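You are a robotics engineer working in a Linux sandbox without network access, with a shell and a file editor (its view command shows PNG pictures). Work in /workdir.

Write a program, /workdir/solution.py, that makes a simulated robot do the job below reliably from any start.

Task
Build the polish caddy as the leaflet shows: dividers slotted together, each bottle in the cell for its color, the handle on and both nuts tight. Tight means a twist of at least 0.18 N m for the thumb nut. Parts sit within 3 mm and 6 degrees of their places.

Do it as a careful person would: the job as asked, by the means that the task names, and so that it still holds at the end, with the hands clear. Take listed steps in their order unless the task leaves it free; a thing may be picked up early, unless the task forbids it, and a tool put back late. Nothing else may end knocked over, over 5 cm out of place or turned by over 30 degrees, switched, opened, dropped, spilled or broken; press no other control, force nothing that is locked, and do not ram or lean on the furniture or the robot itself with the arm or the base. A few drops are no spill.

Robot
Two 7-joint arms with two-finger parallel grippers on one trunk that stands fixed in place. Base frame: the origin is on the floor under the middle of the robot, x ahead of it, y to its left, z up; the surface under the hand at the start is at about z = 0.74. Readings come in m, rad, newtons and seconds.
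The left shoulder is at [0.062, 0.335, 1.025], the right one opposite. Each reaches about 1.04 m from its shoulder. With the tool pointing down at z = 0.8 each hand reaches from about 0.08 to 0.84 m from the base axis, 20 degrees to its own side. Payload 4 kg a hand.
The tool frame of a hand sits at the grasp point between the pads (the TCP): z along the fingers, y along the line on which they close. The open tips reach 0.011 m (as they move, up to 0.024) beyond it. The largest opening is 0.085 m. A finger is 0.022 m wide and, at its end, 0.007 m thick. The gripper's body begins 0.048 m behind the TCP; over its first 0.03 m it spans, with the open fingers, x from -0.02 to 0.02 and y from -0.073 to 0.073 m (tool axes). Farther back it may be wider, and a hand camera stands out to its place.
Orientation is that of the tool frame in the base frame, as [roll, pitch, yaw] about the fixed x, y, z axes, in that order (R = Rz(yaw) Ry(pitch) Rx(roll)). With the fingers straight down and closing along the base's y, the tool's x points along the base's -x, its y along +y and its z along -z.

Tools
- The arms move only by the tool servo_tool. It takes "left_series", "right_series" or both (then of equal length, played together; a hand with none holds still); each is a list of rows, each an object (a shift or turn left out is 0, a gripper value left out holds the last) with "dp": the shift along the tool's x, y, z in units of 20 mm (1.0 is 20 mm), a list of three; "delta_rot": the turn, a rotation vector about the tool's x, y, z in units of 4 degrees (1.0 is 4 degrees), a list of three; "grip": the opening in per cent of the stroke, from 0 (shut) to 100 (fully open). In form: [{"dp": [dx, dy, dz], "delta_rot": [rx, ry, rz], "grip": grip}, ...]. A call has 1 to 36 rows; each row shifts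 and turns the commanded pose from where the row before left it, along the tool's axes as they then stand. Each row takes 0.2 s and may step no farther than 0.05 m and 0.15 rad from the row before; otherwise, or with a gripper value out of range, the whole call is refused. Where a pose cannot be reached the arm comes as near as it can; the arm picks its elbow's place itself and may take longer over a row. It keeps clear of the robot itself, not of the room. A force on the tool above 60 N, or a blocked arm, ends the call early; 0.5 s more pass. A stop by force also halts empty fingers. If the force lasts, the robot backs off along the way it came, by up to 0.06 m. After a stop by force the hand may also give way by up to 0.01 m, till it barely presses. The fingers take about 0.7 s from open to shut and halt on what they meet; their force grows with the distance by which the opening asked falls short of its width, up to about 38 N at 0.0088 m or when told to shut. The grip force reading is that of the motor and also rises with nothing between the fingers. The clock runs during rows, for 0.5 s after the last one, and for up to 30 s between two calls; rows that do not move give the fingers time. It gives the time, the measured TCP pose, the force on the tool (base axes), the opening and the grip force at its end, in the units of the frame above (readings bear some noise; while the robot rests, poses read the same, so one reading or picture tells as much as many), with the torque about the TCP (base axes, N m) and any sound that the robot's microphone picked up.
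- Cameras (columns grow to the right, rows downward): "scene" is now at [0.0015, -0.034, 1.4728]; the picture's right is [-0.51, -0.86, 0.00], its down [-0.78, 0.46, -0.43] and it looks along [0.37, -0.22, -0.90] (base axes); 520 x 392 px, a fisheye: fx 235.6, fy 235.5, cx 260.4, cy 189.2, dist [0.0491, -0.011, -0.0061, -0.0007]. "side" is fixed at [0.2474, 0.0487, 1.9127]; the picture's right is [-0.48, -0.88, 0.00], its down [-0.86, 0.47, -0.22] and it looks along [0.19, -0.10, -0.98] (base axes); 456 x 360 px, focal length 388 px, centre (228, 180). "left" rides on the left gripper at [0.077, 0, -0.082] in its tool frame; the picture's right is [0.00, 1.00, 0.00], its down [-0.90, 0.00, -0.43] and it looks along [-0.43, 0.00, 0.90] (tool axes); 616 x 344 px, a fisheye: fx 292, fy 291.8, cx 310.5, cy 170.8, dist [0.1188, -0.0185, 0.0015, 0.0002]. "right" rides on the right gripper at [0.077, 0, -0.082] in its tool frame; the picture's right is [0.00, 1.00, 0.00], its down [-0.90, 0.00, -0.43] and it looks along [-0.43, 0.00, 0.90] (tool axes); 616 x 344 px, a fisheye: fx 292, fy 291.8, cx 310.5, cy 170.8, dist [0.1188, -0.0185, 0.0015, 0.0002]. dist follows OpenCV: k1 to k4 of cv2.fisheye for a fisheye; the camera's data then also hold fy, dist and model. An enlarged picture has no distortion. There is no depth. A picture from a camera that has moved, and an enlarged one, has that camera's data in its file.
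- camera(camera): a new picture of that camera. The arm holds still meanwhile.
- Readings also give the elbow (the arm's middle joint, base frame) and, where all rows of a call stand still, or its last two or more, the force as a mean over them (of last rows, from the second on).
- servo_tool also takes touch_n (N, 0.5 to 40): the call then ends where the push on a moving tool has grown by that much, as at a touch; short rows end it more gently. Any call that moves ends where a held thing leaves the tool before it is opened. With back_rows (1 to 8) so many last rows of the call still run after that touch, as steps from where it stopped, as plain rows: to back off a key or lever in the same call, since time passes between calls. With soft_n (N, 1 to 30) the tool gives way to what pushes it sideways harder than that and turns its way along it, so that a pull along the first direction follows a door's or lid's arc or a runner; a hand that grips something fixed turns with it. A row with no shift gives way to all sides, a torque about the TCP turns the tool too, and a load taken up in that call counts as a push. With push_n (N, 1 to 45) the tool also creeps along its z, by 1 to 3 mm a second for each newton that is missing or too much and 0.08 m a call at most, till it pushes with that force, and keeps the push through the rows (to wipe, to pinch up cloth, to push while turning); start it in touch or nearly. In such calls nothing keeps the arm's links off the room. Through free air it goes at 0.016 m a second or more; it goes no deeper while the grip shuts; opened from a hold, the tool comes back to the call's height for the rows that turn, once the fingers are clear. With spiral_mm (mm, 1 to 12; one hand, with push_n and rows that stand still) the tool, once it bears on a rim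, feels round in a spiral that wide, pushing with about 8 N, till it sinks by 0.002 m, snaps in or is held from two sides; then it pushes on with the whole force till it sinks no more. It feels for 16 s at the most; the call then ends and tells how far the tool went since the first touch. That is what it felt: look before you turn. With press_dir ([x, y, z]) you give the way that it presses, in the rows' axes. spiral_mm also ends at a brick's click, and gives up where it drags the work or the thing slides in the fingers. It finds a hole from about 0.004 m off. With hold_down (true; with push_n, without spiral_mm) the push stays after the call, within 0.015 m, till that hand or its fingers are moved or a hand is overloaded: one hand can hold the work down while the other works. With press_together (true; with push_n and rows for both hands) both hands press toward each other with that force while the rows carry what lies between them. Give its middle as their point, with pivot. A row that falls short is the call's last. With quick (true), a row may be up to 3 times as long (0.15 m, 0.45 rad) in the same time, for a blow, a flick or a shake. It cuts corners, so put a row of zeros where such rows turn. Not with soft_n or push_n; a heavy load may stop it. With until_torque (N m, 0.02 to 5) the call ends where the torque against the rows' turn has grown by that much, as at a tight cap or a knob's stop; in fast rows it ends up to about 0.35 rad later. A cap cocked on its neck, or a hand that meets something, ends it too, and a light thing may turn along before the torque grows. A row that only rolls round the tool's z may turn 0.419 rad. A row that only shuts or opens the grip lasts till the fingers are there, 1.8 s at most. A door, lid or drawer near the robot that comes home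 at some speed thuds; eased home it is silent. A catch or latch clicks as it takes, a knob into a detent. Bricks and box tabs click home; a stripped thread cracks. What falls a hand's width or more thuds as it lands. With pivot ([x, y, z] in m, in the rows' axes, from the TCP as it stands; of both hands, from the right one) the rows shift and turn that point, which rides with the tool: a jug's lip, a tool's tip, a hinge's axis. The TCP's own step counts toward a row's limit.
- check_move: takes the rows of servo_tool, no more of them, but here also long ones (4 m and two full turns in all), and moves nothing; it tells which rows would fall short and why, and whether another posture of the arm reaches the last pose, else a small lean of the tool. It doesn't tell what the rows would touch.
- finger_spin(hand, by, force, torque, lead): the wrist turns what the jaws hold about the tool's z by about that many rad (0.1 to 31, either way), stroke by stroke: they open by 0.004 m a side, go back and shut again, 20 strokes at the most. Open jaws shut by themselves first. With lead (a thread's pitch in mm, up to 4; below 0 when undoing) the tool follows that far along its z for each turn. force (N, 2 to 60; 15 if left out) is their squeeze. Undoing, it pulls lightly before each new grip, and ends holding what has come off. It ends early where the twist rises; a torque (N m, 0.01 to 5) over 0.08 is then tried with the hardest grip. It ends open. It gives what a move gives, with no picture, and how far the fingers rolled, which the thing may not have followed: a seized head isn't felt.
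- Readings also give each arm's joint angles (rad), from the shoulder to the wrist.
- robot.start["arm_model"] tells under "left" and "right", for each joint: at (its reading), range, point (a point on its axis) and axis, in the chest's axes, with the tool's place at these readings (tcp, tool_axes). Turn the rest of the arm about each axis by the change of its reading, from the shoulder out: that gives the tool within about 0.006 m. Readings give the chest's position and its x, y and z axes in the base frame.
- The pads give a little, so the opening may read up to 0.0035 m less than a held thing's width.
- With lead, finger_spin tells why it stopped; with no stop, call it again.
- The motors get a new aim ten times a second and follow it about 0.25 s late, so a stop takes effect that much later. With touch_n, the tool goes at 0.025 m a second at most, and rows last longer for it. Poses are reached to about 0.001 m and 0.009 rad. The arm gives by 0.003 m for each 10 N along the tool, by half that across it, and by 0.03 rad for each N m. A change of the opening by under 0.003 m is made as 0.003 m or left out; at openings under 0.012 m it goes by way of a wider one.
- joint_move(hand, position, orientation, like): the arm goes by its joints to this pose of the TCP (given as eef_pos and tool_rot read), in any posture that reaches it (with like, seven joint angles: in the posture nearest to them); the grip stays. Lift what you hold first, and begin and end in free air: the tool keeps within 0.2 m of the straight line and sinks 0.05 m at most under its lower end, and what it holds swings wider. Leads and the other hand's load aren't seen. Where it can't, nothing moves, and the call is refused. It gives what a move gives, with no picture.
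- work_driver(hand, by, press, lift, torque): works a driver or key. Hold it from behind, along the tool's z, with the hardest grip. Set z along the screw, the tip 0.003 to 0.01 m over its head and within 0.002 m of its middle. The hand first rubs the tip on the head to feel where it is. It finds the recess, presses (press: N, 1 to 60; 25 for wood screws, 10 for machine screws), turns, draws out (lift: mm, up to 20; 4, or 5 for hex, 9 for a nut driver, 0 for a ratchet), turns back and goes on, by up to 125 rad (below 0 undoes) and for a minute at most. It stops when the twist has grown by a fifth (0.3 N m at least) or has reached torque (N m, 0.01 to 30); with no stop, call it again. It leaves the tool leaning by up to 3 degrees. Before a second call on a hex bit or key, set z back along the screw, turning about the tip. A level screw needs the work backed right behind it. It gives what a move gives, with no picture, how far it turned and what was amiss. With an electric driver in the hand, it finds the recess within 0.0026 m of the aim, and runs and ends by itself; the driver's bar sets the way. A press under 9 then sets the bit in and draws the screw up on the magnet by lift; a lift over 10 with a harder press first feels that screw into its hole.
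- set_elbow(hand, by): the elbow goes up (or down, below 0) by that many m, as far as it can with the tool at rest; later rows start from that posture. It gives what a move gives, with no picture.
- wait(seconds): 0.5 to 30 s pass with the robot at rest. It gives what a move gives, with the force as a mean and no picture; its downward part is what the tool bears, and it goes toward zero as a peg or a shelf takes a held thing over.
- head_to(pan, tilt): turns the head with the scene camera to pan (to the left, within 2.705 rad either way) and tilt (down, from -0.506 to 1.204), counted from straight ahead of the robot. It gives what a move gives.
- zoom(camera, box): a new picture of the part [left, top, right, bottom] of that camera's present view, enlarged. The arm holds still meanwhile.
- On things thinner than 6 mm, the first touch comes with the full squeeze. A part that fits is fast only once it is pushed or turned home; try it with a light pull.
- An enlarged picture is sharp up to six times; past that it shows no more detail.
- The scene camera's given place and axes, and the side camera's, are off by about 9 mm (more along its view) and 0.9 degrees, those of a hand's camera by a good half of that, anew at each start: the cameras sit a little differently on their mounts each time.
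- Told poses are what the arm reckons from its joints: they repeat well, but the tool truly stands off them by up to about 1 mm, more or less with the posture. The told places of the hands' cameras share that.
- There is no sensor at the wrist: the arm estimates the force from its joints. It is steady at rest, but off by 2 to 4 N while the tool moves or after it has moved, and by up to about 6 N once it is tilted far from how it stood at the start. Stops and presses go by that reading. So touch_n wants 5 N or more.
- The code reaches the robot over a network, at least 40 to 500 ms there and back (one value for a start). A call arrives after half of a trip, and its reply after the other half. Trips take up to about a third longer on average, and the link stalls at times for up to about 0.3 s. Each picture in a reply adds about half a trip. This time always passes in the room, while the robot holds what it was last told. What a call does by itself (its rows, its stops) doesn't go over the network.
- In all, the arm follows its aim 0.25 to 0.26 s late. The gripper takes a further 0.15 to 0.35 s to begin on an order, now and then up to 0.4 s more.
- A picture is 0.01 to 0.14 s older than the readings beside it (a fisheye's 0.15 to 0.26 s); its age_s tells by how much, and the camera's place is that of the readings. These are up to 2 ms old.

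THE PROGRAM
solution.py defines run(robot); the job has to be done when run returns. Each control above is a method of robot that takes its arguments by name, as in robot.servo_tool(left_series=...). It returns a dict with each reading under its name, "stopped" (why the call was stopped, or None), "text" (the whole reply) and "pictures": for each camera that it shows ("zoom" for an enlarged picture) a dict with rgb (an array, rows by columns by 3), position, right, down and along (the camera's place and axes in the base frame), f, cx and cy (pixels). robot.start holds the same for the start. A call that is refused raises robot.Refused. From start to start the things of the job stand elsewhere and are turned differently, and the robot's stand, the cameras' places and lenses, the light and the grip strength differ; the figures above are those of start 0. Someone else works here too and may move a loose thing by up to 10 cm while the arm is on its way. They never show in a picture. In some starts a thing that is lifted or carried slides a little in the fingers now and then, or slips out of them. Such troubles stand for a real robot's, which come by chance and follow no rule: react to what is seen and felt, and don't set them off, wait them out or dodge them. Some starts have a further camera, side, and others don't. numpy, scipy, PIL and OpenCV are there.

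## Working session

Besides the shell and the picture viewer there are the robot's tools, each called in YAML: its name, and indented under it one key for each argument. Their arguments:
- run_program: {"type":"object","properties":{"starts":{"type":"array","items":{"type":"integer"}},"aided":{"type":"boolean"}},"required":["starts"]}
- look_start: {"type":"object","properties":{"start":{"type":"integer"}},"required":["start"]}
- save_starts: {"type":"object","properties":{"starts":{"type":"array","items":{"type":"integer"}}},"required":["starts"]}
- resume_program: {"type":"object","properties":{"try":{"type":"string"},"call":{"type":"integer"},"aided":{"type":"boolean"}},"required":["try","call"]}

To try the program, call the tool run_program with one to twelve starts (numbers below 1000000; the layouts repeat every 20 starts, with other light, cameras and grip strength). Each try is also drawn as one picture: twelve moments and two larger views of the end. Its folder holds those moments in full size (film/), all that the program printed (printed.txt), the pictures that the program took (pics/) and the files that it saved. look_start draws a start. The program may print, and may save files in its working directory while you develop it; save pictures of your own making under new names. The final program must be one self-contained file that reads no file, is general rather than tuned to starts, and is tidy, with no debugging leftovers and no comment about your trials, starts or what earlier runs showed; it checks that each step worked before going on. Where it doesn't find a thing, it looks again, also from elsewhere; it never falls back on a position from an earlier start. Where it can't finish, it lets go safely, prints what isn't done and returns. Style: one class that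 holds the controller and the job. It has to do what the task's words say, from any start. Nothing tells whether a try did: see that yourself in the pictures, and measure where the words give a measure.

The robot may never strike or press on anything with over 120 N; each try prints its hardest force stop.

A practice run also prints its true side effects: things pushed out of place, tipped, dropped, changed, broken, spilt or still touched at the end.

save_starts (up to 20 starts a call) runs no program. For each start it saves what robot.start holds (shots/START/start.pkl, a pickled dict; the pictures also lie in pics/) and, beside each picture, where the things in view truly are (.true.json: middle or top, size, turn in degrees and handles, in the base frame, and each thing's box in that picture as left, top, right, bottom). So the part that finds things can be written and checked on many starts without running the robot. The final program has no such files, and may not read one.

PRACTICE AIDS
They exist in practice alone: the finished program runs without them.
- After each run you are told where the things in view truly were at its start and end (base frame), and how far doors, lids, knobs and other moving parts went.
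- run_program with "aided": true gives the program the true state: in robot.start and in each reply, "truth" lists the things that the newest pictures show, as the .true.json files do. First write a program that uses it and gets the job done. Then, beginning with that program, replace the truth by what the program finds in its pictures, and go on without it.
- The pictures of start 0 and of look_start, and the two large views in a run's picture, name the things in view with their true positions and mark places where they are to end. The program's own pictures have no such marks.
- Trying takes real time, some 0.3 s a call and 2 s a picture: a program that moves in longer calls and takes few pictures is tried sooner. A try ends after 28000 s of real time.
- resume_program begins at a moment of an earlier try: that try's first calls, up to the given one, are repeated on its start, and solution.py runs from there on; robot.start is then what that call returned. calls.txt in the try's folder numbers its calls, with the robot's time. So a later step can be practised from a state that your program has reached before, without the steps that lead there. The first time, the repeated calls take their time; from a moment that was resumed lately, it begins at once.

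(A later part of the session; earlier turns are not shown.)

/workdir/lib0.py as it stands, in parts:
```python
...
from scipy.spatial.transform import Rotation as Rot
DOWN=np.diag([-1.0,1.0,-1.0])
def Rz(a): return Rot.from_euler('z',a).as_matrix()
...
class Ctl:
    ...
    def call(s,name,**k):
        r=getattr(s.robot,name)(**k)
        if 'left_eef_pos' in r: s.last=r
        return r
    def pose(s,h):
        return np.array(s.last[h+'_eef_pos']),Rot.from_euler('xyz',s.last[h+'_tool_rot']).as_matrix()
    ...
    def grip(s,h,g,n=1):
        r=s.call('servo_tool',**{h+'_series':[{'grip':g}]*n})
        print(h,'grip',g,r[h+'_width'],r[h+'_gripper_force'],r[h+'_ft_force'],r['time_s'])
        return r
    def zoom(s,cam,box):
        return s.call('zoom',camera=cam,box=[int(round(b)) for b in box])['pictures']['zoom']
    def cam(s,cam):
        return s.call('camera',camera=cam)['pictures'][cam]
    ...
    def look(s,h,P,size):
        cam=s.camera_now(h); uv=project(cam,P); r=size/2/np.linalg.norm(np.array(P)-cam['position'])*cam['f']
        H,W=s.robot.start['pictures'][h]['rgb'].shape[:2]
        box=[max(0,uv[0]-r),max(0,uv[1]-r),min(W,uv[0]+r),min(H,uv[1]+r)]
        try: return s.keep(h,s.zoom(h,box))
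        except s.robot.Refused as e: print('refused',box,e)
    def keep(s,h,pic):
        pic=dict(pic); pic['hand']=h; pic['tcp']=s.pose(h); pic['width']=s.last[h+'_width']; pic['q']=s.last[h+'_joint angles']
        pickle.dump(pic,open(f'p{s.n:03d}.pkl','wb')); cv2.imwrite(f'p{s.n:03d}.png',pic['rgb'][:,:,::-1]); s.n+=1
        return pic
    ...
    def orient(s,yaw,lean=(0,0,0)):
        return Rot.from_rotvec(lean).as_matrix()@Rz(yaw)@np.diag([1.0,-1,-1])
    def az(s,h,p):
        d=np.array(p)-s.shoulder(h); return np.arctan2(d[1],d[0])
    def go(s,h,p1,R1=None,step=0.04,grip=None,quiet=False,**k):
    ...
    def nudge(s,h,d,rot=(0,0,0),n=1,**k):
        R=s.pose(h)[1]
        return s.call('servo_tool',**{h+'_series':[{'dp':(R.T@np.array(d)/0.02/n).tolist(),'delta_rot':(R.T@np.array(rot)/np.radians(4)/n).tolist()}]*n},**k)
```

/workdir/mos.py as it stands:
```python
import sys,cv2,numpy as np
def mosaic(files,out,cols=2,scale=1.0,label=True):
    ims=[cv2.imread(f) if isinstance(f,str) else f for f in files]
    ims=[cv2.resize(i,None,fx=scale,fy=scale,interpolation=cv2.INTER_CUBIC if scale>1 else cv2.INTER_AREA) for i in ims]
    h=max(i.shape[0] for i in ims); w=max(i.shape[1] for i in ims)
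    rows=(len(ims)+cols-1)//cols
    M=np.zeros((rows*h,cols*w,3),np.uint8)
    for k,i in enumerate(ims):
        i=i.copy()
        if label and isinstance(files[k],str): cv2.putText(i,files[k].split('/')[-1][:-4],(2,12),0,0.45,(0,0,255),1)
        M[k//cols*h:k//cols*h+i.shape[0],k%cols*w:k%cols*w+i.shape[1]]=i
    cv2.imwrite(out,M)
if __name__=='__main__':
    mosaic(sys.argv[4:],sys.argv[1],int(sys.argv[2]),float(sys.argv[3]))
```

View /workdir/v/a.png

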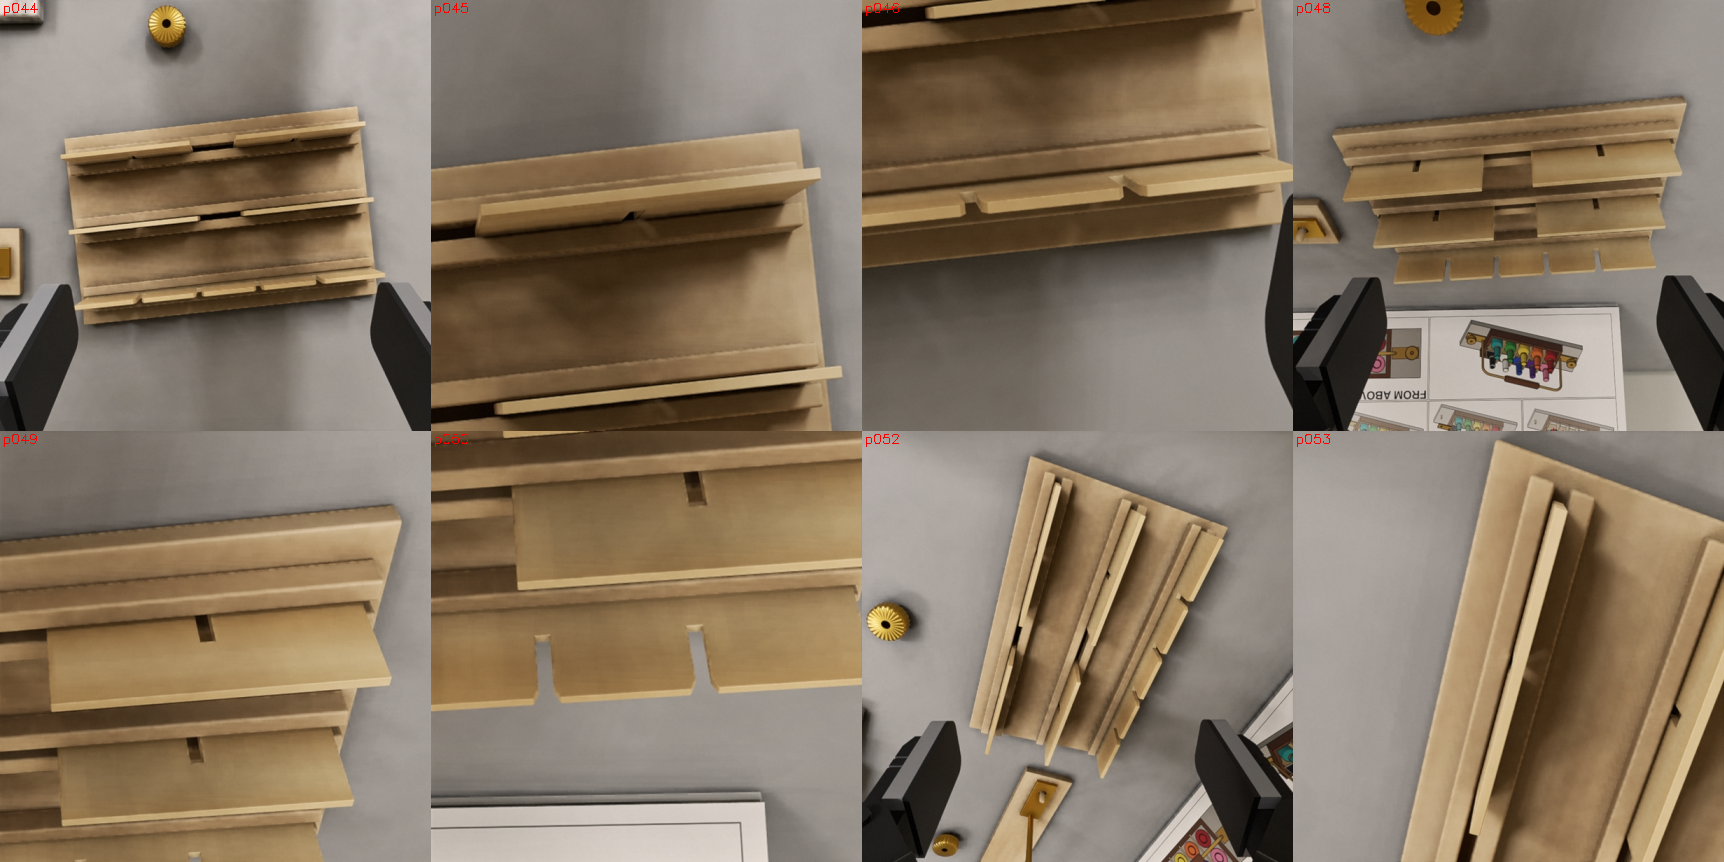

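View /workdir/v/b.png

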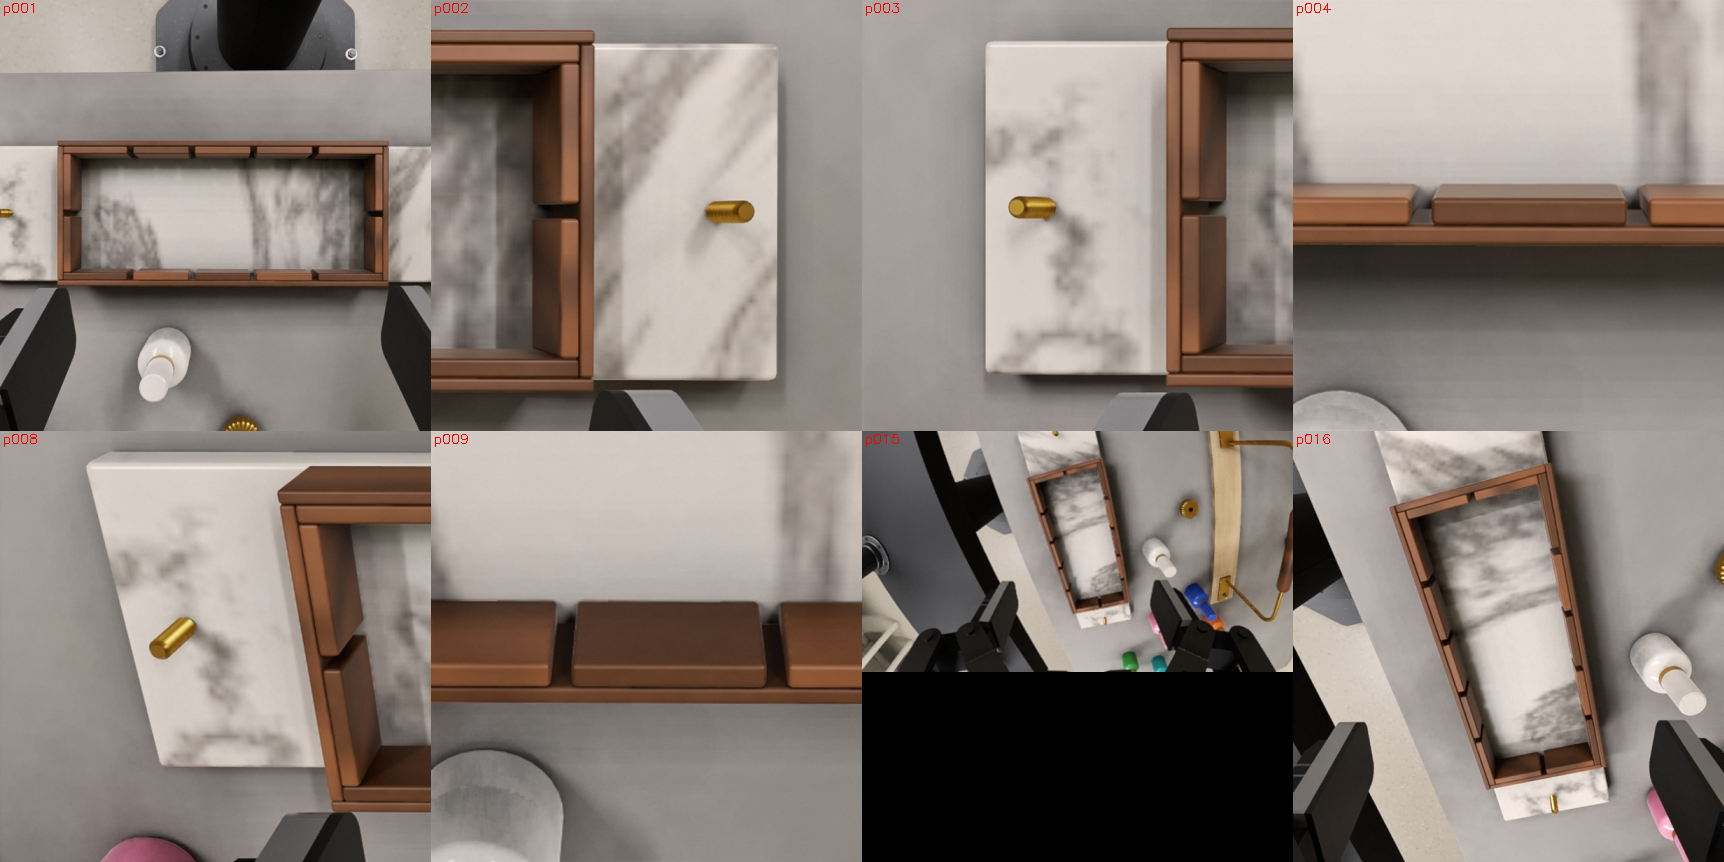

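```bash
cd /workdir && python3 - <<'E'
s=open('lib0.py').read()
if 'def print' not in s:
    s=s.replace("DOWN=np.diag","LOG=open('log.txt','a') if __name__!='lib0' else None\nimport builtins\ndef print(*a):\n    builtins.print(*a,file=LOG,flush=True)\nDOWN=np.diag",1)
    open('lib0.py','w').write(s)
E
cat > e5.py <<'E'
def run(robot):
    c=Ctl(robot); d=np.radians; h='left'
    T=robot.start['truth']
    c.go('right',[0.3,-0.55,1.08],c.orient(c.az('right',[0.3,-0.55,1.08])))
    C=np.array([0.3647,-0.0805,0.778]); cy=d(89.6-180)
    ex=np.array([np.cos(cy),np.sin(cy),0]); ey=np.array([-ex[1],ex[0],0])
    L=np.array([0.612,0.225,0.767]); ly=d(-84)
    c.go(h,[0.45,0.35,0.95],c.orient(ly))
    c.go(h,[0.40,0.36,0.85],c.orient(ly))
    for g in (100,60,30,10,0):
        r=c.grip(h,g); c.keep(h,c.zoom(h,[160,130,460,344]))   #0-4
    c.keep(h,c.zoom(h,[270,160,350,240]))   #5
    c.go(h,[L[0],L[1],0.86],c.orient(ly),grip=25)
    c.go(h,[L[0],L[1],0.792],c.orient(ly),step=0.015)
    c.keep(h,c.zoom(h,[160,0,460,344])) #6
    c.grip(h,0); c.keep(h,c.zoom(h,[160,0,460,344])) #7
    c.go(h,[L[0],L[1],0.86],c.orient(ly),step=0.015)
    c.keep(h,c.cam(h)) #8
    c.keep(h,c.zoom(h,[160,0,460,344])) #9
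    c.go(h,[C[0],C[1],0.88],c.orient(cy))
    z0=0.778+(0.792-0.748)
    c.go(h,[C[0],C[1],z0+0.004],c.orient(cy),step=0.015)
    c.keep(h,c.cam(h)) #10
    c.keep(h,c.zoom(h,[160,0,460,344])) #11
    c.keep(h,c.zoom(h,[260,0,360,100])) #12
    r=c.go(h,[C[0],C[1],z0-0.026],c.orient(cy),step=0.005,touch_n=6)
    print(r['text'])
    c.keep(h,c.zoom(h,[160,0,460,344])) #13
    if c.pose(h)[0][2]>z0-0.01:
        r=c.call('servo_tool',left_series=[{}]*3,push_n=10,spiral_mm=3)
        print(r['text'])
        c.keep(h,c.zoom(h,[160,0,460,344]))
    c.grip(h,20)
    c.go(h,[C[0],C[1],0.9],c.orient(cy),step=0.02)
    c.look(h,C,0.3)
E
cat lib0.py e5.py > solution.py
```

```text
(no output)
```

run_program:
  starts: [0]
  aided: true

```text
start 0: the program ran to its end; ended at 45 s after 32 calls; force stops 0; side effects: none; picture: runs/008_start0/film.png
truly, at the start (base frame, m): caddy base middle [0.365, -0.08, 0.759], turned 89.0 degrees; long divider middle [0.612, 0.225, 0.767], turned -84.0 degrees; short divider middle [0.557, 0.278, 0.767], turned -84.0 degrees; short divider middle [0.568, 0.162, 0.767], turned -84.0 degrees; short divider middle [0.507, 0.273, 0.767], turned -84.0 degrees; short divider middle [0.518, 0.158, 0.767], turned -84.0 degrees; gel polish bottle middle [0.36, -0.448, 0.778], turned 141.0 degrees; gel polish bottle middle [0.575, -0.31, 0.778], turned 156.0 degrees; gel polish bottle middle [0.298, -0.569, 0.778], turned 84.0 degrees; gel polish bottle middle [0.393, -0.374, 0.778], turned 101.0 degrees; gel polish bottle middle [0.458, -0.414, 0.778], turned -82.0 degrees; gel polish bottle middle [0.46, -0.267, 0.778], turned -147.0 degrees; gel polish bottle middle [0.493, -0.327, 0.778], turned -20.0 degrees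; gel polish bottle middle [0.532, -0.226, 0.778], turned 26.0 degrees; gel polish bottle middle [0.464, -0.12, 0.778], turned 131.0 degrees; gel polish bottle middle [0.76, -0.178, 0.778], turned -148.0 degrees
truly, at the end (base frame, m): caddy base middle [0.365, -0.08, 0.759], turned 89.0 degrees; long divider middle [0.365, -0.081, 0.773], turned -90.0 degrees; short divider middle [0.556, 0.278, 0.767], turned -84.0 degrees; short divider middle [0.568, 0.163, 0.767], turned -84.0 degrees; short divider middle [0.507, 0.273, 0.767], turned -84.0 degrees; short divider middle [0.518, 0.158, 0.767], turned -84.0 degrees; gel polish bottle middle [0.36, -0.448, 0.778], turned 141.0 degrees; gel polish bottle middle [0.575, -0.31, 0.778], turned 156.0 degrees; gel polish bottle middle [0.298, -0.569, 0.778], turned 84.0 degrees; gel polish bottle middle [0.393, -0.374, 0.778], turned 101.0 degrees; gel polish bottle middle [0.458, -0.414, 0.778], turned -82.0 degrees; gel polish bottle middle [0.46, -0.267, 0.778], turned -147.0 degrees; gel polish bottle middle [0.493, -0.327, 0.778], turned -20.0 degrees; gel polish bottle middle [0.532, -0.226, 0.778], turned 26.0 degrees; gel polish bottle middle [0.464, -0.12, 0.778], turned 131.0 degrees; gel polish bottle middle [0.76, -0.178, 0.778], turned -148.0 degrees
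```

```bash
cd /workdir && cat runs/008_start0/log.txt | cut -c1-900 && python3 mos.py v/a.png 5 0.6 runs/008_start0/p0*.png
```

```text
right go [ 0.3  -0.55  1.08] err [0.  0.2 0.5] [-0.07  0.06  0.23] F [0.6, 1.2, 0.2] q [ 0.32  0.03  1.11  1.74 -0.02  1.4   0.06] None 4.3
left go [0.45 0.35 0.95] err [0.  0.9 0.6] [-0.14  0.19  0.  ] F [0.3, -0.6, 0.3] q [-0.04  0.3   0.02  1.83 -0.01  1.02  1.53] None 7.6
left go [0.4  0.36 0.85] err [ 0.3 -0.5 -0.1] [ 0.16 -0.42 -0.17] F [0.1, 0.0, -0.3] q [-0.08  0.38  0.01  2.14 -0.    0.61  1.56] None 9.2
left grip 100 0.0853 0.1 [0.3, -0.4, -0.5] 10.3
left grip 60 0.0511 0.0 [0.4, -0.4, -0.5] 12.7
left grip 30 0.0252 0.1 [0.4, -0.4, -0.5] 15.0
left grip 10 0.0086 0.0 [0.4, -0.4, -0.6] 17.2
left grip 0 0.0 30.4 [0.4, -0.4, -0.5] 19.3
left go [0.612 0.225 0.86 ] err [ 1.2  0.5 -1.4] [-0.03  0.32  0.29] F [0.0, 0.9, 0.3] q [ 0.21  0.77  0.05  1.33 -0.04  1.05  1.31] None 22.9
left go [0.612 0.225 0.792] err [-0.3  0.   0.2] [ 0.29  0.01 -0.17] F [-0.6, -0.6, 0.3] q [ 0.21  0.86  0.04  1.4  -0.03  0.89  1.31] None 24.9
left grip 0 0.0029 33.0 [-0.7, -0.6, 0.3] 27.2
left go [0.612 0.225 0.86 ] err [-0.9  0.2  0.2] [-0.24  0.07 -0.28] F [0.5, -0.5, -0.6] q [ 0.2   0.76  0.03  1.34 -0.03  1.04  1.31] None 29.8
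left go [ 0.3647 -0.0805  0.88  ] err [ 2.2 -1.8 -0.2] [-0.23 -0.21  0.5 ] F [1.6, 0.7, -0.3] q [ 0.93  0.64 -0.    1.52  0.    0.98  0.64] None 33.9
left go [ 0.3647 -0.0805  0.826 ] err [ 0.2  0.2 -0.6] [ 0.    0.03 -0.07] F [0.1, -1.0, 1.1] q [ 0.92  0.71 -0.01  1.58  0.01  0.85  0.64] None 35.6
left go [ 0.3647 -0.0805  0.796 ] err [-0.4  0.3  2.6] [ 0.11  0.03 -0.07] F [-1.5, 0.2, 4.8] q [ 0.94  0.76  0.01  1.6  -0.01  0.79  0.66] None 39.8
time_s: 39.8
left_eef_pos: [0.3643, -0.0802, 0.7986]
left_tool_rot: [3.141, 0.002, -1.579]
left_ft_force: [-1.5, 0.2, 4.8]
left_ft_torque: [0.36, -0.16, 0.17]
left_width: 0.0029
left_gripper_force: 33.1
left_joint angles: [0.935, 0.757, 0.01, 1.599, -0.009, 0.787, 0.658]
left_elbow: [0.236, 0.0998, 1.3299]
right_eef_pos: [0.2999, -0.5498, 1.0805]
right_tool_rot: [3.14, 0.0, -0.74]
right_ft_force: [1.1, -0.6, 0.1]
right_ft_torque: [0.08, 0.11, -0.11]
right_width: 0.0853
right_gripper_force: 0.0
right_joint angles: [0.318, 0.026, 1.11, 1.737, -0.023, 1.395, 0.056]
right_elbow: [0.0793, -0.3329, 1.4451]
left joints allow a turn about the tool's z of: [3.142, -4.538]
chest position: [0.0001, -0.0001, 1.0246]
chest axes: [[1.0, 0.0, 0.0001], [0.0, 1.0, 0.0], [-0.0001, 0.0, 1.0]]
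head pan, tilt: [-0.534, 1.126]
left grip 20 0.0169 0.1 [-0.6, -0.6, -0.1] 42.3
left go [ 0.3647 -0.0805  0.9   ] err [ 0.4 -0.5 -1.7] [-0.11  0.03 -0.07] F [-0.5, -0.8, -0.5] q [ 0.93  0.61 -0.    1.5   0.    1.03  0.65] None 44.5
```

View /workdir/v/a.png

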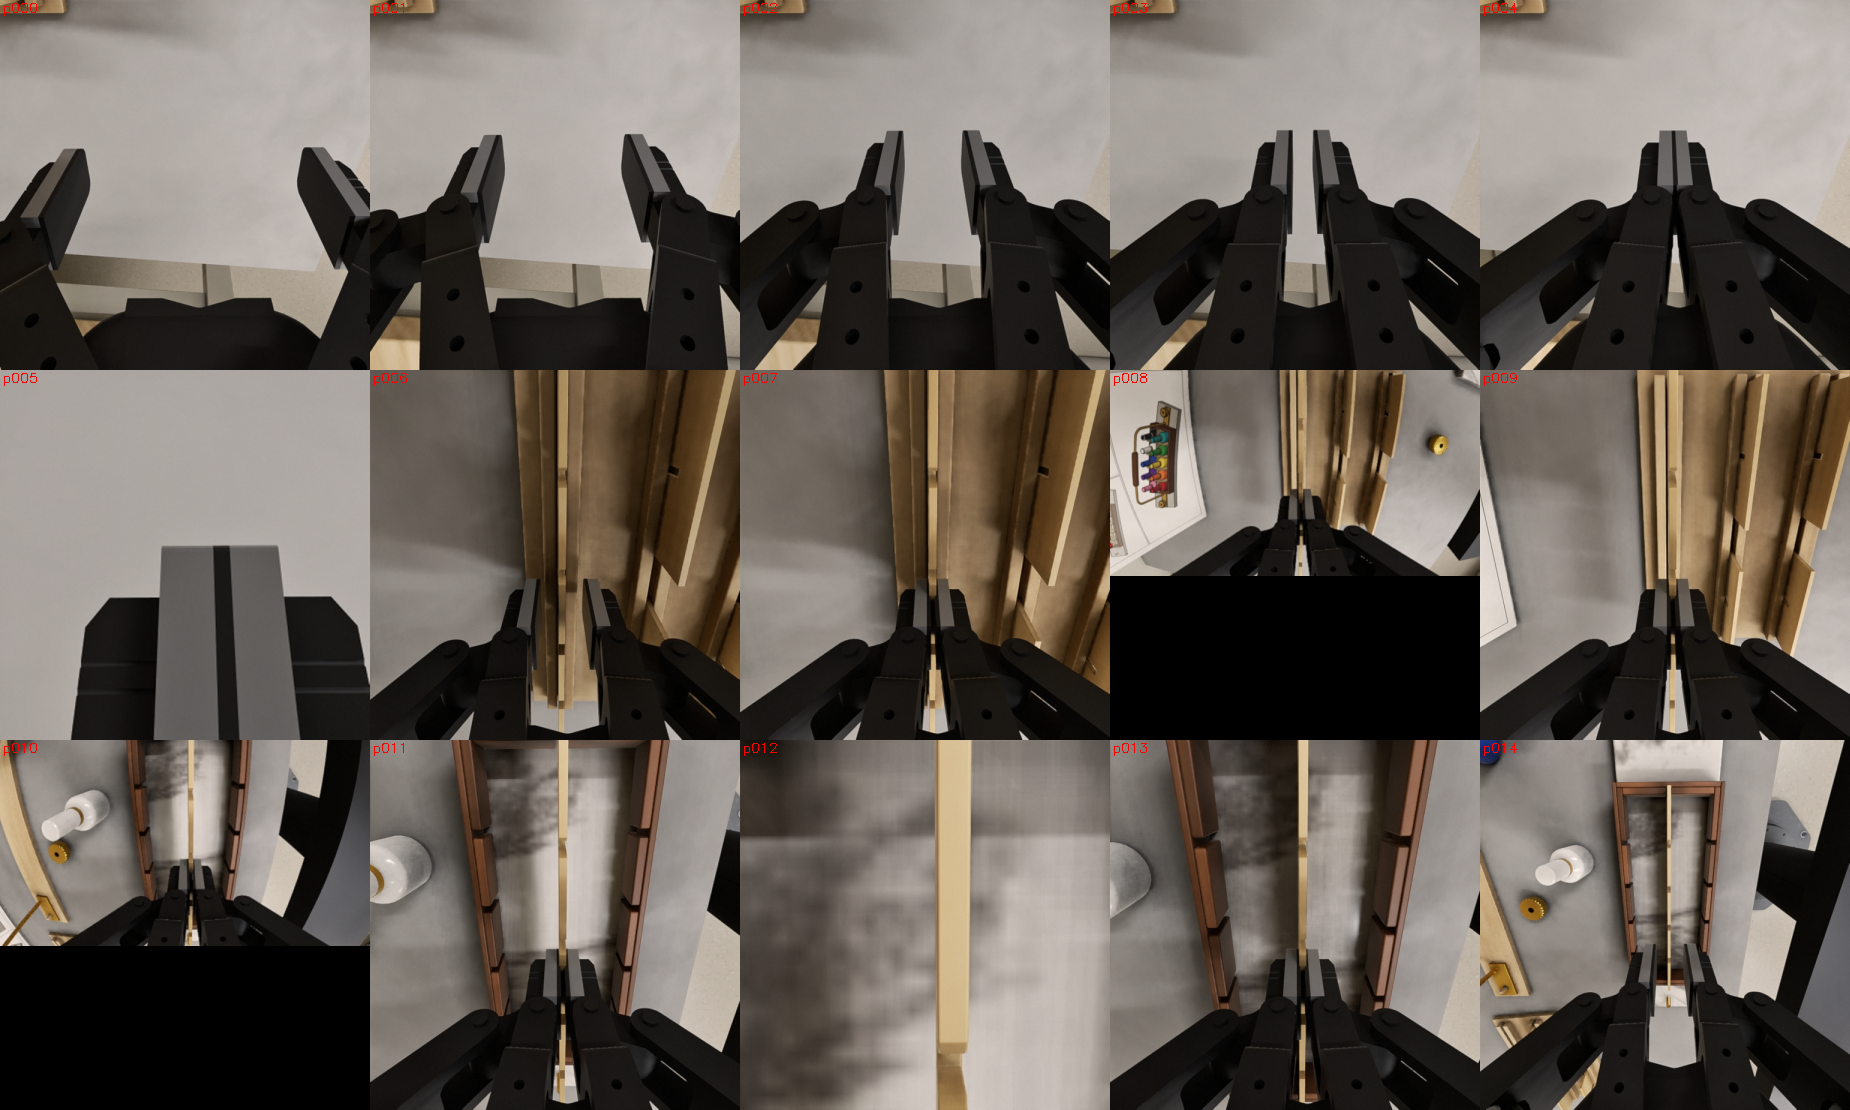

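```bash
cd /workdir && cat > e6.py <<'E'
def settle(c,h,P,R):
    P=np.array(P)
    for k in range(4):
        e=P-c.pose(h)[0]; er=Rot.from_matrix(R@c.pose(h)[1].T).as_rotvec()
        if np.hypot(*e[:2])<0.00025 and abs(er[2])<0.002: break
        c.nudge(h,e+[0,0,0.003],er); c.nudge(h,[0,0,-0.003])
def trial(c,h,P,R,off,ex,ey,spiral=False):
    Q=np.array(P)+ex*off[0]*1e-3+ey*off[1]*1e-3
    c.go(h,Q+[0,0,0.003],R,step=0.02,quiet=True); settle(c,h,Q+[0,0,0.003],R)
    p=c.pose(h)[0]
    r=c.nudge(h,[0,0,-0.015],n=5,touch_n=6)
    q=c.pose(h)[0]
    print('off',off,'actual',np.round([(p-P)@ex*1e3,(p-P)@ey*1e3],2),'end',np.round([(q-P)@ex*1e3,(q-P)@ey*1e3,(q-P)[2]*1e3],2),r[h+'_ft_force'],r[h+'_ft_torque'],r['stopped'])
    if spiral and q[2]>P[2]-0.005:
        t=r['time_s']; r=c.call('servo_tool',**{h+'_series':[{}]*3},push_n=8,spiral_mm=3); q=c.pose(h)[0]
        print('   spiral end',np.round([(q-P)@ex*1e3,(q-P)@ey*1e3,(q-P)[2]*1e3],2),r[h+'_ft_force'],r['stopped'],r['time_s']-t,r['text'].split('time_s')[0],r['text'].split('head pan')[-1])
    c.nudge(h,[0,0,P[2]+0.008-q[2]],n=3)
def run(robot):
    c=Ctl(robot); d=np.radians; h='left'
    c.go('right',[0.3,-0.55,1.08],c.orient(c.az('right',[0.3,-0.55,1.08])))
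    C=np.array([0.3647,-0.0805,0.778]); cy=d(89.6-180)
    ex=np.array([np.cos(cy),np.sin(cy),0]); ey=np.array([-ex[1],ex[0],0])
    L=np.array([0.612,0.225,0.767]); ly=d(-84)
    c.go(h,[L[0],L[1],0.90],c.orient(ly),grip=25)
    c.go(h,[L[0],L[1],0.792],c.orient(ly),step=0.015)
    c.grip(h,0)
    c.go(h,[L[0],L[1],0.88],c.orient(ly),step=0.015)
    c.go(h,[C[0],C[1],0.88],c.orient(cy))
    P=np.array([C[0],C[1],0.778+(0.792-0.748)]); R=c.orient(cy)
    for off in ((0,0),(0,0.7),(0,-0.7),(0,1.3),(0,-1.3),(0,2),(0,-2),(0.7,0),(-0.7,0),(1.3,0),(-1.3,0),(2,0),(-2,0)):
        trial(c,h,P,R,off,ex,ey)
    for off in ((2,2),(-2,1.5)):
        trial(c,h,P,R,off,ex,ey,True)
    c.keep(h,c.zoom(h,[160,0,460,344]))
    c.go(h,P+[0,0,0.003],R); settle(c,h,P+[0,0,0.003],R)
    r=c.nudge(h,[0,0,-0.03],n=8,touch_n=6); print(c.pose(h)[0],r['stopped'])
    c.grip(h,20)
    c.go(h,[C[0],C[1],0.9],R,step=0.02)
    S=np.array([0.5178,0.1577,0.767])
    c.go(h,[S[0],S[1],0.88],c.orient(ly),grip=25)
    c.go(h,[S[0],S[1],0.792],c.orient(ly),step=0.015)
    c.grip(h,0)
    c.go(h,[S[0],S[1],0.88],c.orient(ly),step=0.015)
    R=c.orient(cy+np.pi/2); P=P+ex*0.02
    c.go(h,P+[0,0,0.06],R)
    c.go(h,P+[0,0,0.017],R,step=0.015)
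    c.keep(h,c.zoom(h,[160,0,460,344]))
    c.keep(h,c.zoom(h,[260,40,360,180]))
    for off in ((0,0),(0,0.7),(0,-0.7),(0,1.3),(0,-1.3),(0,2),(0,-2),(0.7,0),(-0.7,0),(1.3,0),(-1.3,0),(2,0),(-2,0)):
        trial(c,h,P,R,off,ex,ey)
    for off in ((1.5,2),(-1,-2)):
        trial(c,h,P,R,off,ex,ey,True)
    c.keep(h,c.zoom(h,[160,0,460,344]))
E
cat lib0.py e6.py > solution.py
```

```text
(no output)
```

run_program:
  starts: [0]
  aided: true

```text
start 0: the program ran to its end; ended at 457 s after 333 calls; force stops 0; side effects: pc long is still touched; pc cross3 is still touched; picture: runs/009_start0/film.png
truly, at the start (base frame, m): caddy base middle [0.365, -0.08, 0.759], turned 89.0 degrees; long divider middle [0.612, 0.225, 0.767], turned -84.0 degrees; short divider middle [0.557, 0.278, 0.767], turned -84.0 degrees; short divider middle [0.568, 0.162, 0.767], turned -84.0 degrees; short divider middle [0.507, 0.273, 0.767], turned -84.0 degrees; short divider middle [0.518, 0.158, 0.767], turned -84.0 degrees; gel polish bottle middle [0.36, -0.448, 0.778], turned 141.0 degrees; gel polish bottle middle [0.575, -0.31, 0.778], turned 156.0 degrees; gel polish bottle middle [0.298, -0.569, 0.778], turned 84.0 degrees; gel polish bottle middle [0.393, -0.374, 0.778], turned 101.0 degrees; gel polish bottle middle [0.458, -0.414, 0.778], turned -82.0 degrees; gel polish bottle middle [0.46, -0.267, 0.778], turned -147.0 degrees; gel polish bottle middle [0.493, -0.327, 0.778], turned -20.0 degrees; gel polish bottle middle [0.532, -0.226, 0.778], turned 26.0 degrees; gel polish bottle middle [0.464, -0.12, 0.778], turned 131.0 degrees; gel polish bottle middle [0.76, -0.178, 0.778], turned -148.0 degrees
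truly, at the end (base frame, m): caddy base middle [0.364, -0.077, 0.759], turned 90.0 degrees; long divider middle [0.365, -0.099, 0.786], turned -92.0 degrees; short divider middle [0.556, 0.278, 0.767], turned -84.0 degrees; short divider middle [0.567, 0.162, 0.767], turned -84.0 degrees; short divider middle [0.506, 0.273, 0.767], turned -84.0 degrees; short divider middle [0.364, -0.099, 0.806], turned -1.0 degrees; gel polish bottle middle [0.36, -0.448, 0.778], turned 141.0 degrees; gel polish bottle middle [0.575, -0.31, 0.778], turned 156.0 degrees; gel polish bottle middle [0.298, -0.569, 0.778], turned 84.0 degrees; gel polish bottle middle [0.393, -0.374, 0.778], turned 101.0 degrees; gel polish bottle middle [0.458, -0.414, 0.778], turned -82.0 degrees; gel polish bottle middle [0.46, -0.267, 0.778], turned -147.0 degrees; gel polish bottle middle [0.493, -0.327, 0.778], turned -20.0 degrees; gel polish bottle middle [0.532, -0.226, 0.778], turned 26.0 degrees; gel polish bottle middle [0.464, -0.12, 0.778], turned 131.0 degrees; gel polish bottle middle [0.76, -0.178, 0.778], turned -148.0 degrees
```

```bash
cd /workdir && cat runs/009_start0/log.txt | cut -c1-400 && python3 mos.py v/a.png 4 0.7 runs/009_start0/p0*.png
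```

```text
right go [ 0.3  -0.55  1.08] err [0.  0.2 0.5] [-0.07  0.06  0.23] F [0.6, 1.2, 0.2] q [ 0.32  0.03  1.11  1.74 -0.02  1.4   0.06] None 4.3
left go [0.612 0.225 0.9  ] err [-0.1  1.   0.7] [-0.12  0.08 -0.22] F [-0.2, -0.7, 0.4] q [ 0.19  0.72  0.01  1.29 -0.01  1.14  1.29] None 7.8
left go [0.612 0.225 0.792] err [0.4 0.1 0.3] [ 0.   -0.03  0.23] F [-1.8, -2.2, 1.2] q [ 0.2   0.86  0.02  1.4  -0.02  0.89  1.3 ] None 10.3
left grip 0 0.0032 33.1 [-2.0, -2.0, 1.1] 12.0
left go [0.612 0.225 0.88 ] err [ 0.  -0.2  0.4] [-0.    0.03  0.23] F [0.4, 0.9, -2.7] q [ 0.19  0.74  0.01  1.31 -0.01  1.09  1.28] None 14.2
left go [ 0.3647 -0.0805  0.88  ] err [ 0.3 -0.2 -1.7] [-0.   -0.21  0.1 ] F [0.0, 0.3, -0.4] q [ 0.93  0.64 -0.    1.53  0.    0.98  0.64] None 17.1
off (0, 0) actual [-0.2 -0.1] end [  0.1   0.1 -11.8] [-0.5, -0.9, 0.6] [0.24, -0.11, 0.09] None
off (0, 0.7) actual [0.1 0.6] end [  0.2   0.6 -12.1] [-2.0, -2.2, 0.4] [0.41, -0.31, -0.01] None
off (0, -0.7) actual [-0.39 -0.9 ] end [ -0.2  -0.5 -11.5] [-0.2, -0.5, -0.4] [0.11, -0.15, 0.04] None
off (0, 1.3) actual [0.49 0.9 ] end [-0.01  1.2  -9.  ] [-0.8, -0.3, 3.4] [0.01, -0.19, 0.12] None
off (0, -1.3) actual [ 0.11 -1.5 ] end [ -0.5  -0.5 -11.8] [2.9, -2.3, 1.0] [0.41, -0.23, 0.01] None
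off (0, 2) actual [0.09 1.3 ] end [ 0.29  0.9  -5.2 ] [-1.3, -2.3, -1.0] [0.36, -0.18, 0.02] stopped in row 5 (left hand): the force on the tool changed by as much as was asked; the commanded pose now lies on the row's line, as far along as the tool got
off (0, -2) actual [-0.79 -2.01] end [ -0.49  -0.9  -10.6 ] [1.8, 0.6, 2.1] [0.09, -0.4, 0.02] None
off (0.7, 0) actual [0.7 0.2] end [ 0.2  0.2 -9.1] [-0.8, 0.6, 4.6] [-0.12, 0.01, 0.02] None
off (-0.7, 0) actual [-0.8   0.09] end [ -1.4   -0.21 -12.  ] [-0.4, -0.3, 1.3] [0.06, 0.04, 0.11] None
off (1.3, 0) actual [1.4  0.21] end [ 1.7   0.01 -9.4 ] [-1.1, 1.6, 3.9] [-0.13, 0.01, 0.16] None
off (-1.3, 0) actual [-0.7 -0. ] end [-1.   -0.11 -9.3 ] [-1.3, -0.2, -0.2] [0.06, -0.06, 0.09] stopped in row 5 (left hand): the force on the tool changed by as much as was asked; the commanded pose now lies on the row's line, as far along as the tool got
off (2, 0) actual [2.8  0.32] end [ 1.7  -0.09 -2.2 ] [0.6, -0.4, 0.0] [0.16, -0.03, 0.0] stopped in row 4 (left hand): the force on the tool changed by as much as was asked; the commanded pose now lies on the row's line, as far along as the tool got
off (-2, 0) actual [-1.5  -0.21] end [-0.8  -0.01 -9.4 ] [0.4, -2.7, 4.9] [0.32, -0.06, 0.07] None
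off (2, 2) actual [1.79 2.11] end [ 2.09  1.81 -2.4 ] [-0.9, -0.7, 0.5] [0.18, 0.02, 0.09] stopped in row 5 (left hand): the force on the tool changed by as much as was asked; the commanded pose now lies on the row's line, as far along as the tool got
   spiral end [  3.09   1.22 -14.  ] [0.2, -0.3, 1.1] stopped in row 3 (left hand): it sank and bears again, or is held from two sides; the commanded pose is now the measured one 5.600000000000023  , tilt: [-0.534, 1.126]
stopped in row 3 (left hand): it sank and bears again, or is held from two sides; the commanded pose is now the measured one
off (-2, 1.5) actual [-1.3   0.69] end [-1.1   0.19 -8.5 ] [-0.4, -0.3, 0.5] [0.07, -0.03, -0.07] stopped in row 5 (left hand): the force on the tool changed by as much as was asked; the commanded pose now lies on the row's line, as far along as the tool got
left go [ 0.3647 -0.0805  0.825 ] err [-0.6  0.2 -0.6] [-0.11  0.03 -0.01] F [0.2, -0.1, -0.6] q [ 0.89  0.72 -0.07  1.58  0.06  0.84  0.6 ] None 197.8
[ 0.3648 -0.0804  0.8115] stopped in row 6 (left hand): the force on the tool changed by as much as was asked; the commanded pose now lies on the row's line, as far along as the tool got
left grip 20 0.0169 0.0 [0.5, 1.0, 0.5] 210.3
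left go [ 0.3647 -0.0805  0.9   ] err [-0.5  0.2  0.3] [ 0.    0.09 -0.13] F [0.6, -0.1, -0.8] q [ 0.87  0.61 -0.09  1.49  0.06  1.04  0.6 ] None 212.4
left go [0.5178 0.1577 0.88  ] err [-0.3  0.6  0.1] [-0.41  0.05  0.  ] F [-0.2, 1.7, -0.4] q [ 0.32  0.59 -0.05  1.61  0.02  0.94  1.09] None 214.9
left go [0.5178 0.1577 0.792 ] err [-0.2  0.8 -1.2] [ 0.19 -0.19  0.58] F [-0.8, 0.4, -0.4] q [ 0.34  0.74 -0.04  1.69  0.04  0.72  1.06] None 217.0
left grip 0 0.0029 33.3 [-0.3, 0.7, -0.1] 218.6
left go [0.5178 0.1577 0.88  ] err [-0.1 -0.1  0.3] [-0.03  0.26  0.  ] F [0.0, 0.6, -0.7] q [ 0.32  0.6  -0.06  1.6   0.04  0.95  1.08] None 220.7
left go [ 0.3646 -0.1005  0.882 ] err [-0.9 -0.1 -1.2] [ 0.32 -0.12 -0.46] F [0.3, 1.2, -1.4] q [ 1.14  0.68  0.31  1.47 -0.22  1.04 -0.77] None 223.8
left go [ 0.3646 -0.1005  0.839 ] err [-0.5  0.2  0.4] [-0.09  0.    0.11] F [-1.4, -0.9, 0.7] q [ 1.14  0.73  0.32  1.52 -0.26  0.93 -0.74] None 225.3
off (0, 0) actual [1.79 0.85] end [1.19 1.65 9.  ] [-0.6, 0.4, 5.0] [0.25, -0.04, -0.09] stopped in row 3 (left hand): the force on the tool changed by as much as was asked; the commanded pose now lies on the row's line, as far along as the tool got
off (0, 0.7) actual [1.09 1.85] end [1.18 2.45 9.2 ] [-0.9, 0.7, 5.4] [0.14, -0.04, -0.03] stopped in row 3 (left hand): the force on the tool changed by as much as was asked; the commanded pose now lies on the row's line, as far along as the tool got
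off (0, -0.7) actual [ 1.01 -0.95] end [0.8  0.45 9.  ] [-0.4, 0.5, 6.1] [0.24, -0.05, -0.1] stopped in row 3 (left hand): the force on the tool changed by as much as was asked; the commanded pose now lies on the row's line, as far along as the tool got
off (0, 1.3) actual [1.48 2.75] end [0.87 3.85 9.2 ] [-2.1, 3.6, 8.0] [0.02, 0.26, -0.07] stopped in row 3 (left hand): the force on the tool changed by as much as was asked; the commanded pose now lies on the row's line, as far along as the tool got
off (0, -1.3) actual [ 1.3  -0.05] end [1.19 1.75 8.9 ] [0.2, 1.4, 4.8] [0.05, -0.03, 0.0] stopped in row 3 (left hand): the force on the tool changed by as much as was asked; the commanded pose now lies on the row's line, as far along as the tool got
off (0, 2) actual [1.38 2.75] end [1.18 3.45 9.  ] [-2.1, 3.5, 7.4] [-0.06, 0.08, -0.06] stopped in row 3 (left hand): the force on the tool changed by as much as was asked; the commanded pose now lies on the row's line, as far along as the tool got
off (0, -2) actual [ 1.1  -0.25] end [0.8  0.65 8.9 ] [-1.4, 1.7, 7.6] [0.13, -0.06, -0.06] stopped in row 3 (left hand): the force on the tool changed by as much as was asked; the commanded pose now lies on the row's line, as far along as the tool got
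off (0.7, 0) actual [2.49 1.16] end [2.19 1.65 8.9 ] [-1.3, 3.0, 7.9] [-0.08, 0.14, -0.01] stopped in row 3 (left hand): the force on the tool changed by as much as was asked; the commanded pose now lies on the row's line, as far along as the tool got
off (-0.7, 0) actual [-0.12  2.34] end [-0.82  2.53  8.6 ] [-1.9, 2.8, 6.9] [0.11, 0.18, -0.04] stopped in row 3 (left hand): the force on the tool changed by as much as was asked; the commanded pose now lies on the row's line, as far along as the tool got
off (1.3, 0) actual [3.99 0.87] end [4.08 2.27 9.1 ] [-2.4, 3.1, 6.9] [0.05, -0.1, -0.02] stopped in row 3 (left hand): the force on the tool changed by as much as was asked; the commanded pose now lies on the row's line, as far along as the tool got
off (-1.3, 0) actual [-2.1   0.22] end [-2.61  1.22  8.3 ] [-0.8, -0.2, 7.3] [0.28, -0.18, -0.1] stopped in row 3 (left hand): the force on the tool changed by as much as was asked; the commanded pose now lies on the row's line, as far along as the tool got
off (2, 0) actual [ 5.1  -0.02] end [5.38 2.28 8.8 ] [-3.0, 2.2, 7.5] [0.08, -0.07, -0.07] stopped in row 3 (left hand): the force on the tool changed by as much as was asked; the commanded pose now lies on the row's line, as far along as the tool got
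off (-2, 0) actual [-2.8   0.62] end [-3.21  2.12  8.  ] [-1.8, 0.9, 9.8] [0.2, -0.01, 0.05] stopped in row 3 (left hand): the force on the tool changed by as much as was asked; the commanded pose now lies on the row's line, as far along as the tool got
off (1.5, 2) actual [4.28 3.37] end [4.58 3.57 8.6 ] [-0.3, 2.2, 8.1] [0.28, 0.25, -0.06] stopped in row 3 (left hand): the force on the tool changed by as much as was asked; the commanded pose now lies on the row's line, as far along as the tool got
   spiral end [5.27 4.08 8.5 ] [-0.7, 1.0, 6.2] None 17.099999999999966  , tilt: [-0.534, 1.126]
off (-1, -2) actual [-1.89 -1.87] end [-2.29 -1.98  7.8 ] [0.0, 1.4, 7.6] [0.08, -0.11, -0.12] stopped in row 3 (left hand): the force on the tool changed by as much as was asked; the commanded pose now lies on the row's line, as far along as the tool got
   spiral end [-1.69 -1.87  7.6 ] [0.4, 4.0, 8.5] None 17.099999999999966  , tilt: [-0.534, 1.126]
```

View /workdir/v/a.png

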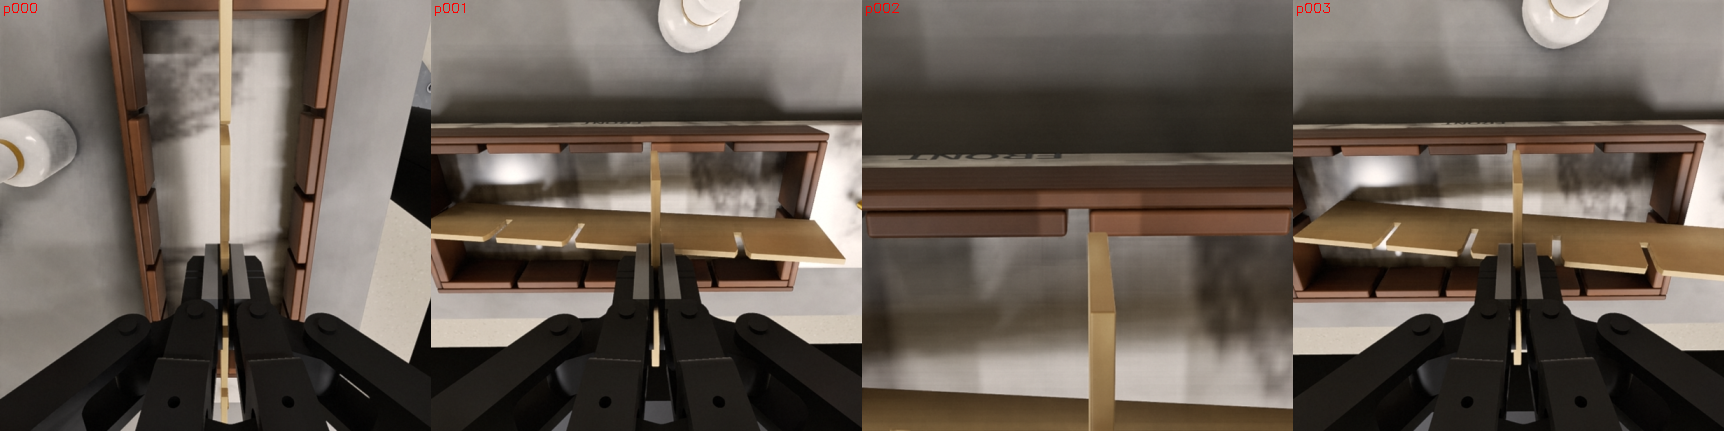

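```bash
cd /workdir
ls runs runs/002_start0/pics runs/003_start0/pics | head -50; python3 mos.py v/a.png 3 1.0 $(ls runs/002_start0/pics/*zoom*.png | tail -9)
```

```text
runs:
002_start0
003_start0
004_start1
005_start0
006_start0
007_start0
007_start1
007_start2
007_start3
007_start4
007_start5
007_start6
007_start7
007_start8
007_start9
008_start0
009_start0

runs/002_start0/pics:
000_left.json
000_left.png
000_right.json
000_right.png
000_scene.json
000_scene.png
000_side.json
000_side.png
001_zoom.json
001_zoom.png
003_zoom.json
003_zoom.png
004_zoom.json
004_zoom.png
005_zoom.json
005_zoom.png
006_zoom.json
006_zoom.png
007_zoom.json
007_zoom.png

runs/003_start0/pics:
000_left.json
000_left.png
000_right.json
000_right.png
000_scene.json
000_scene.png
000_side.json
000_side.png
```

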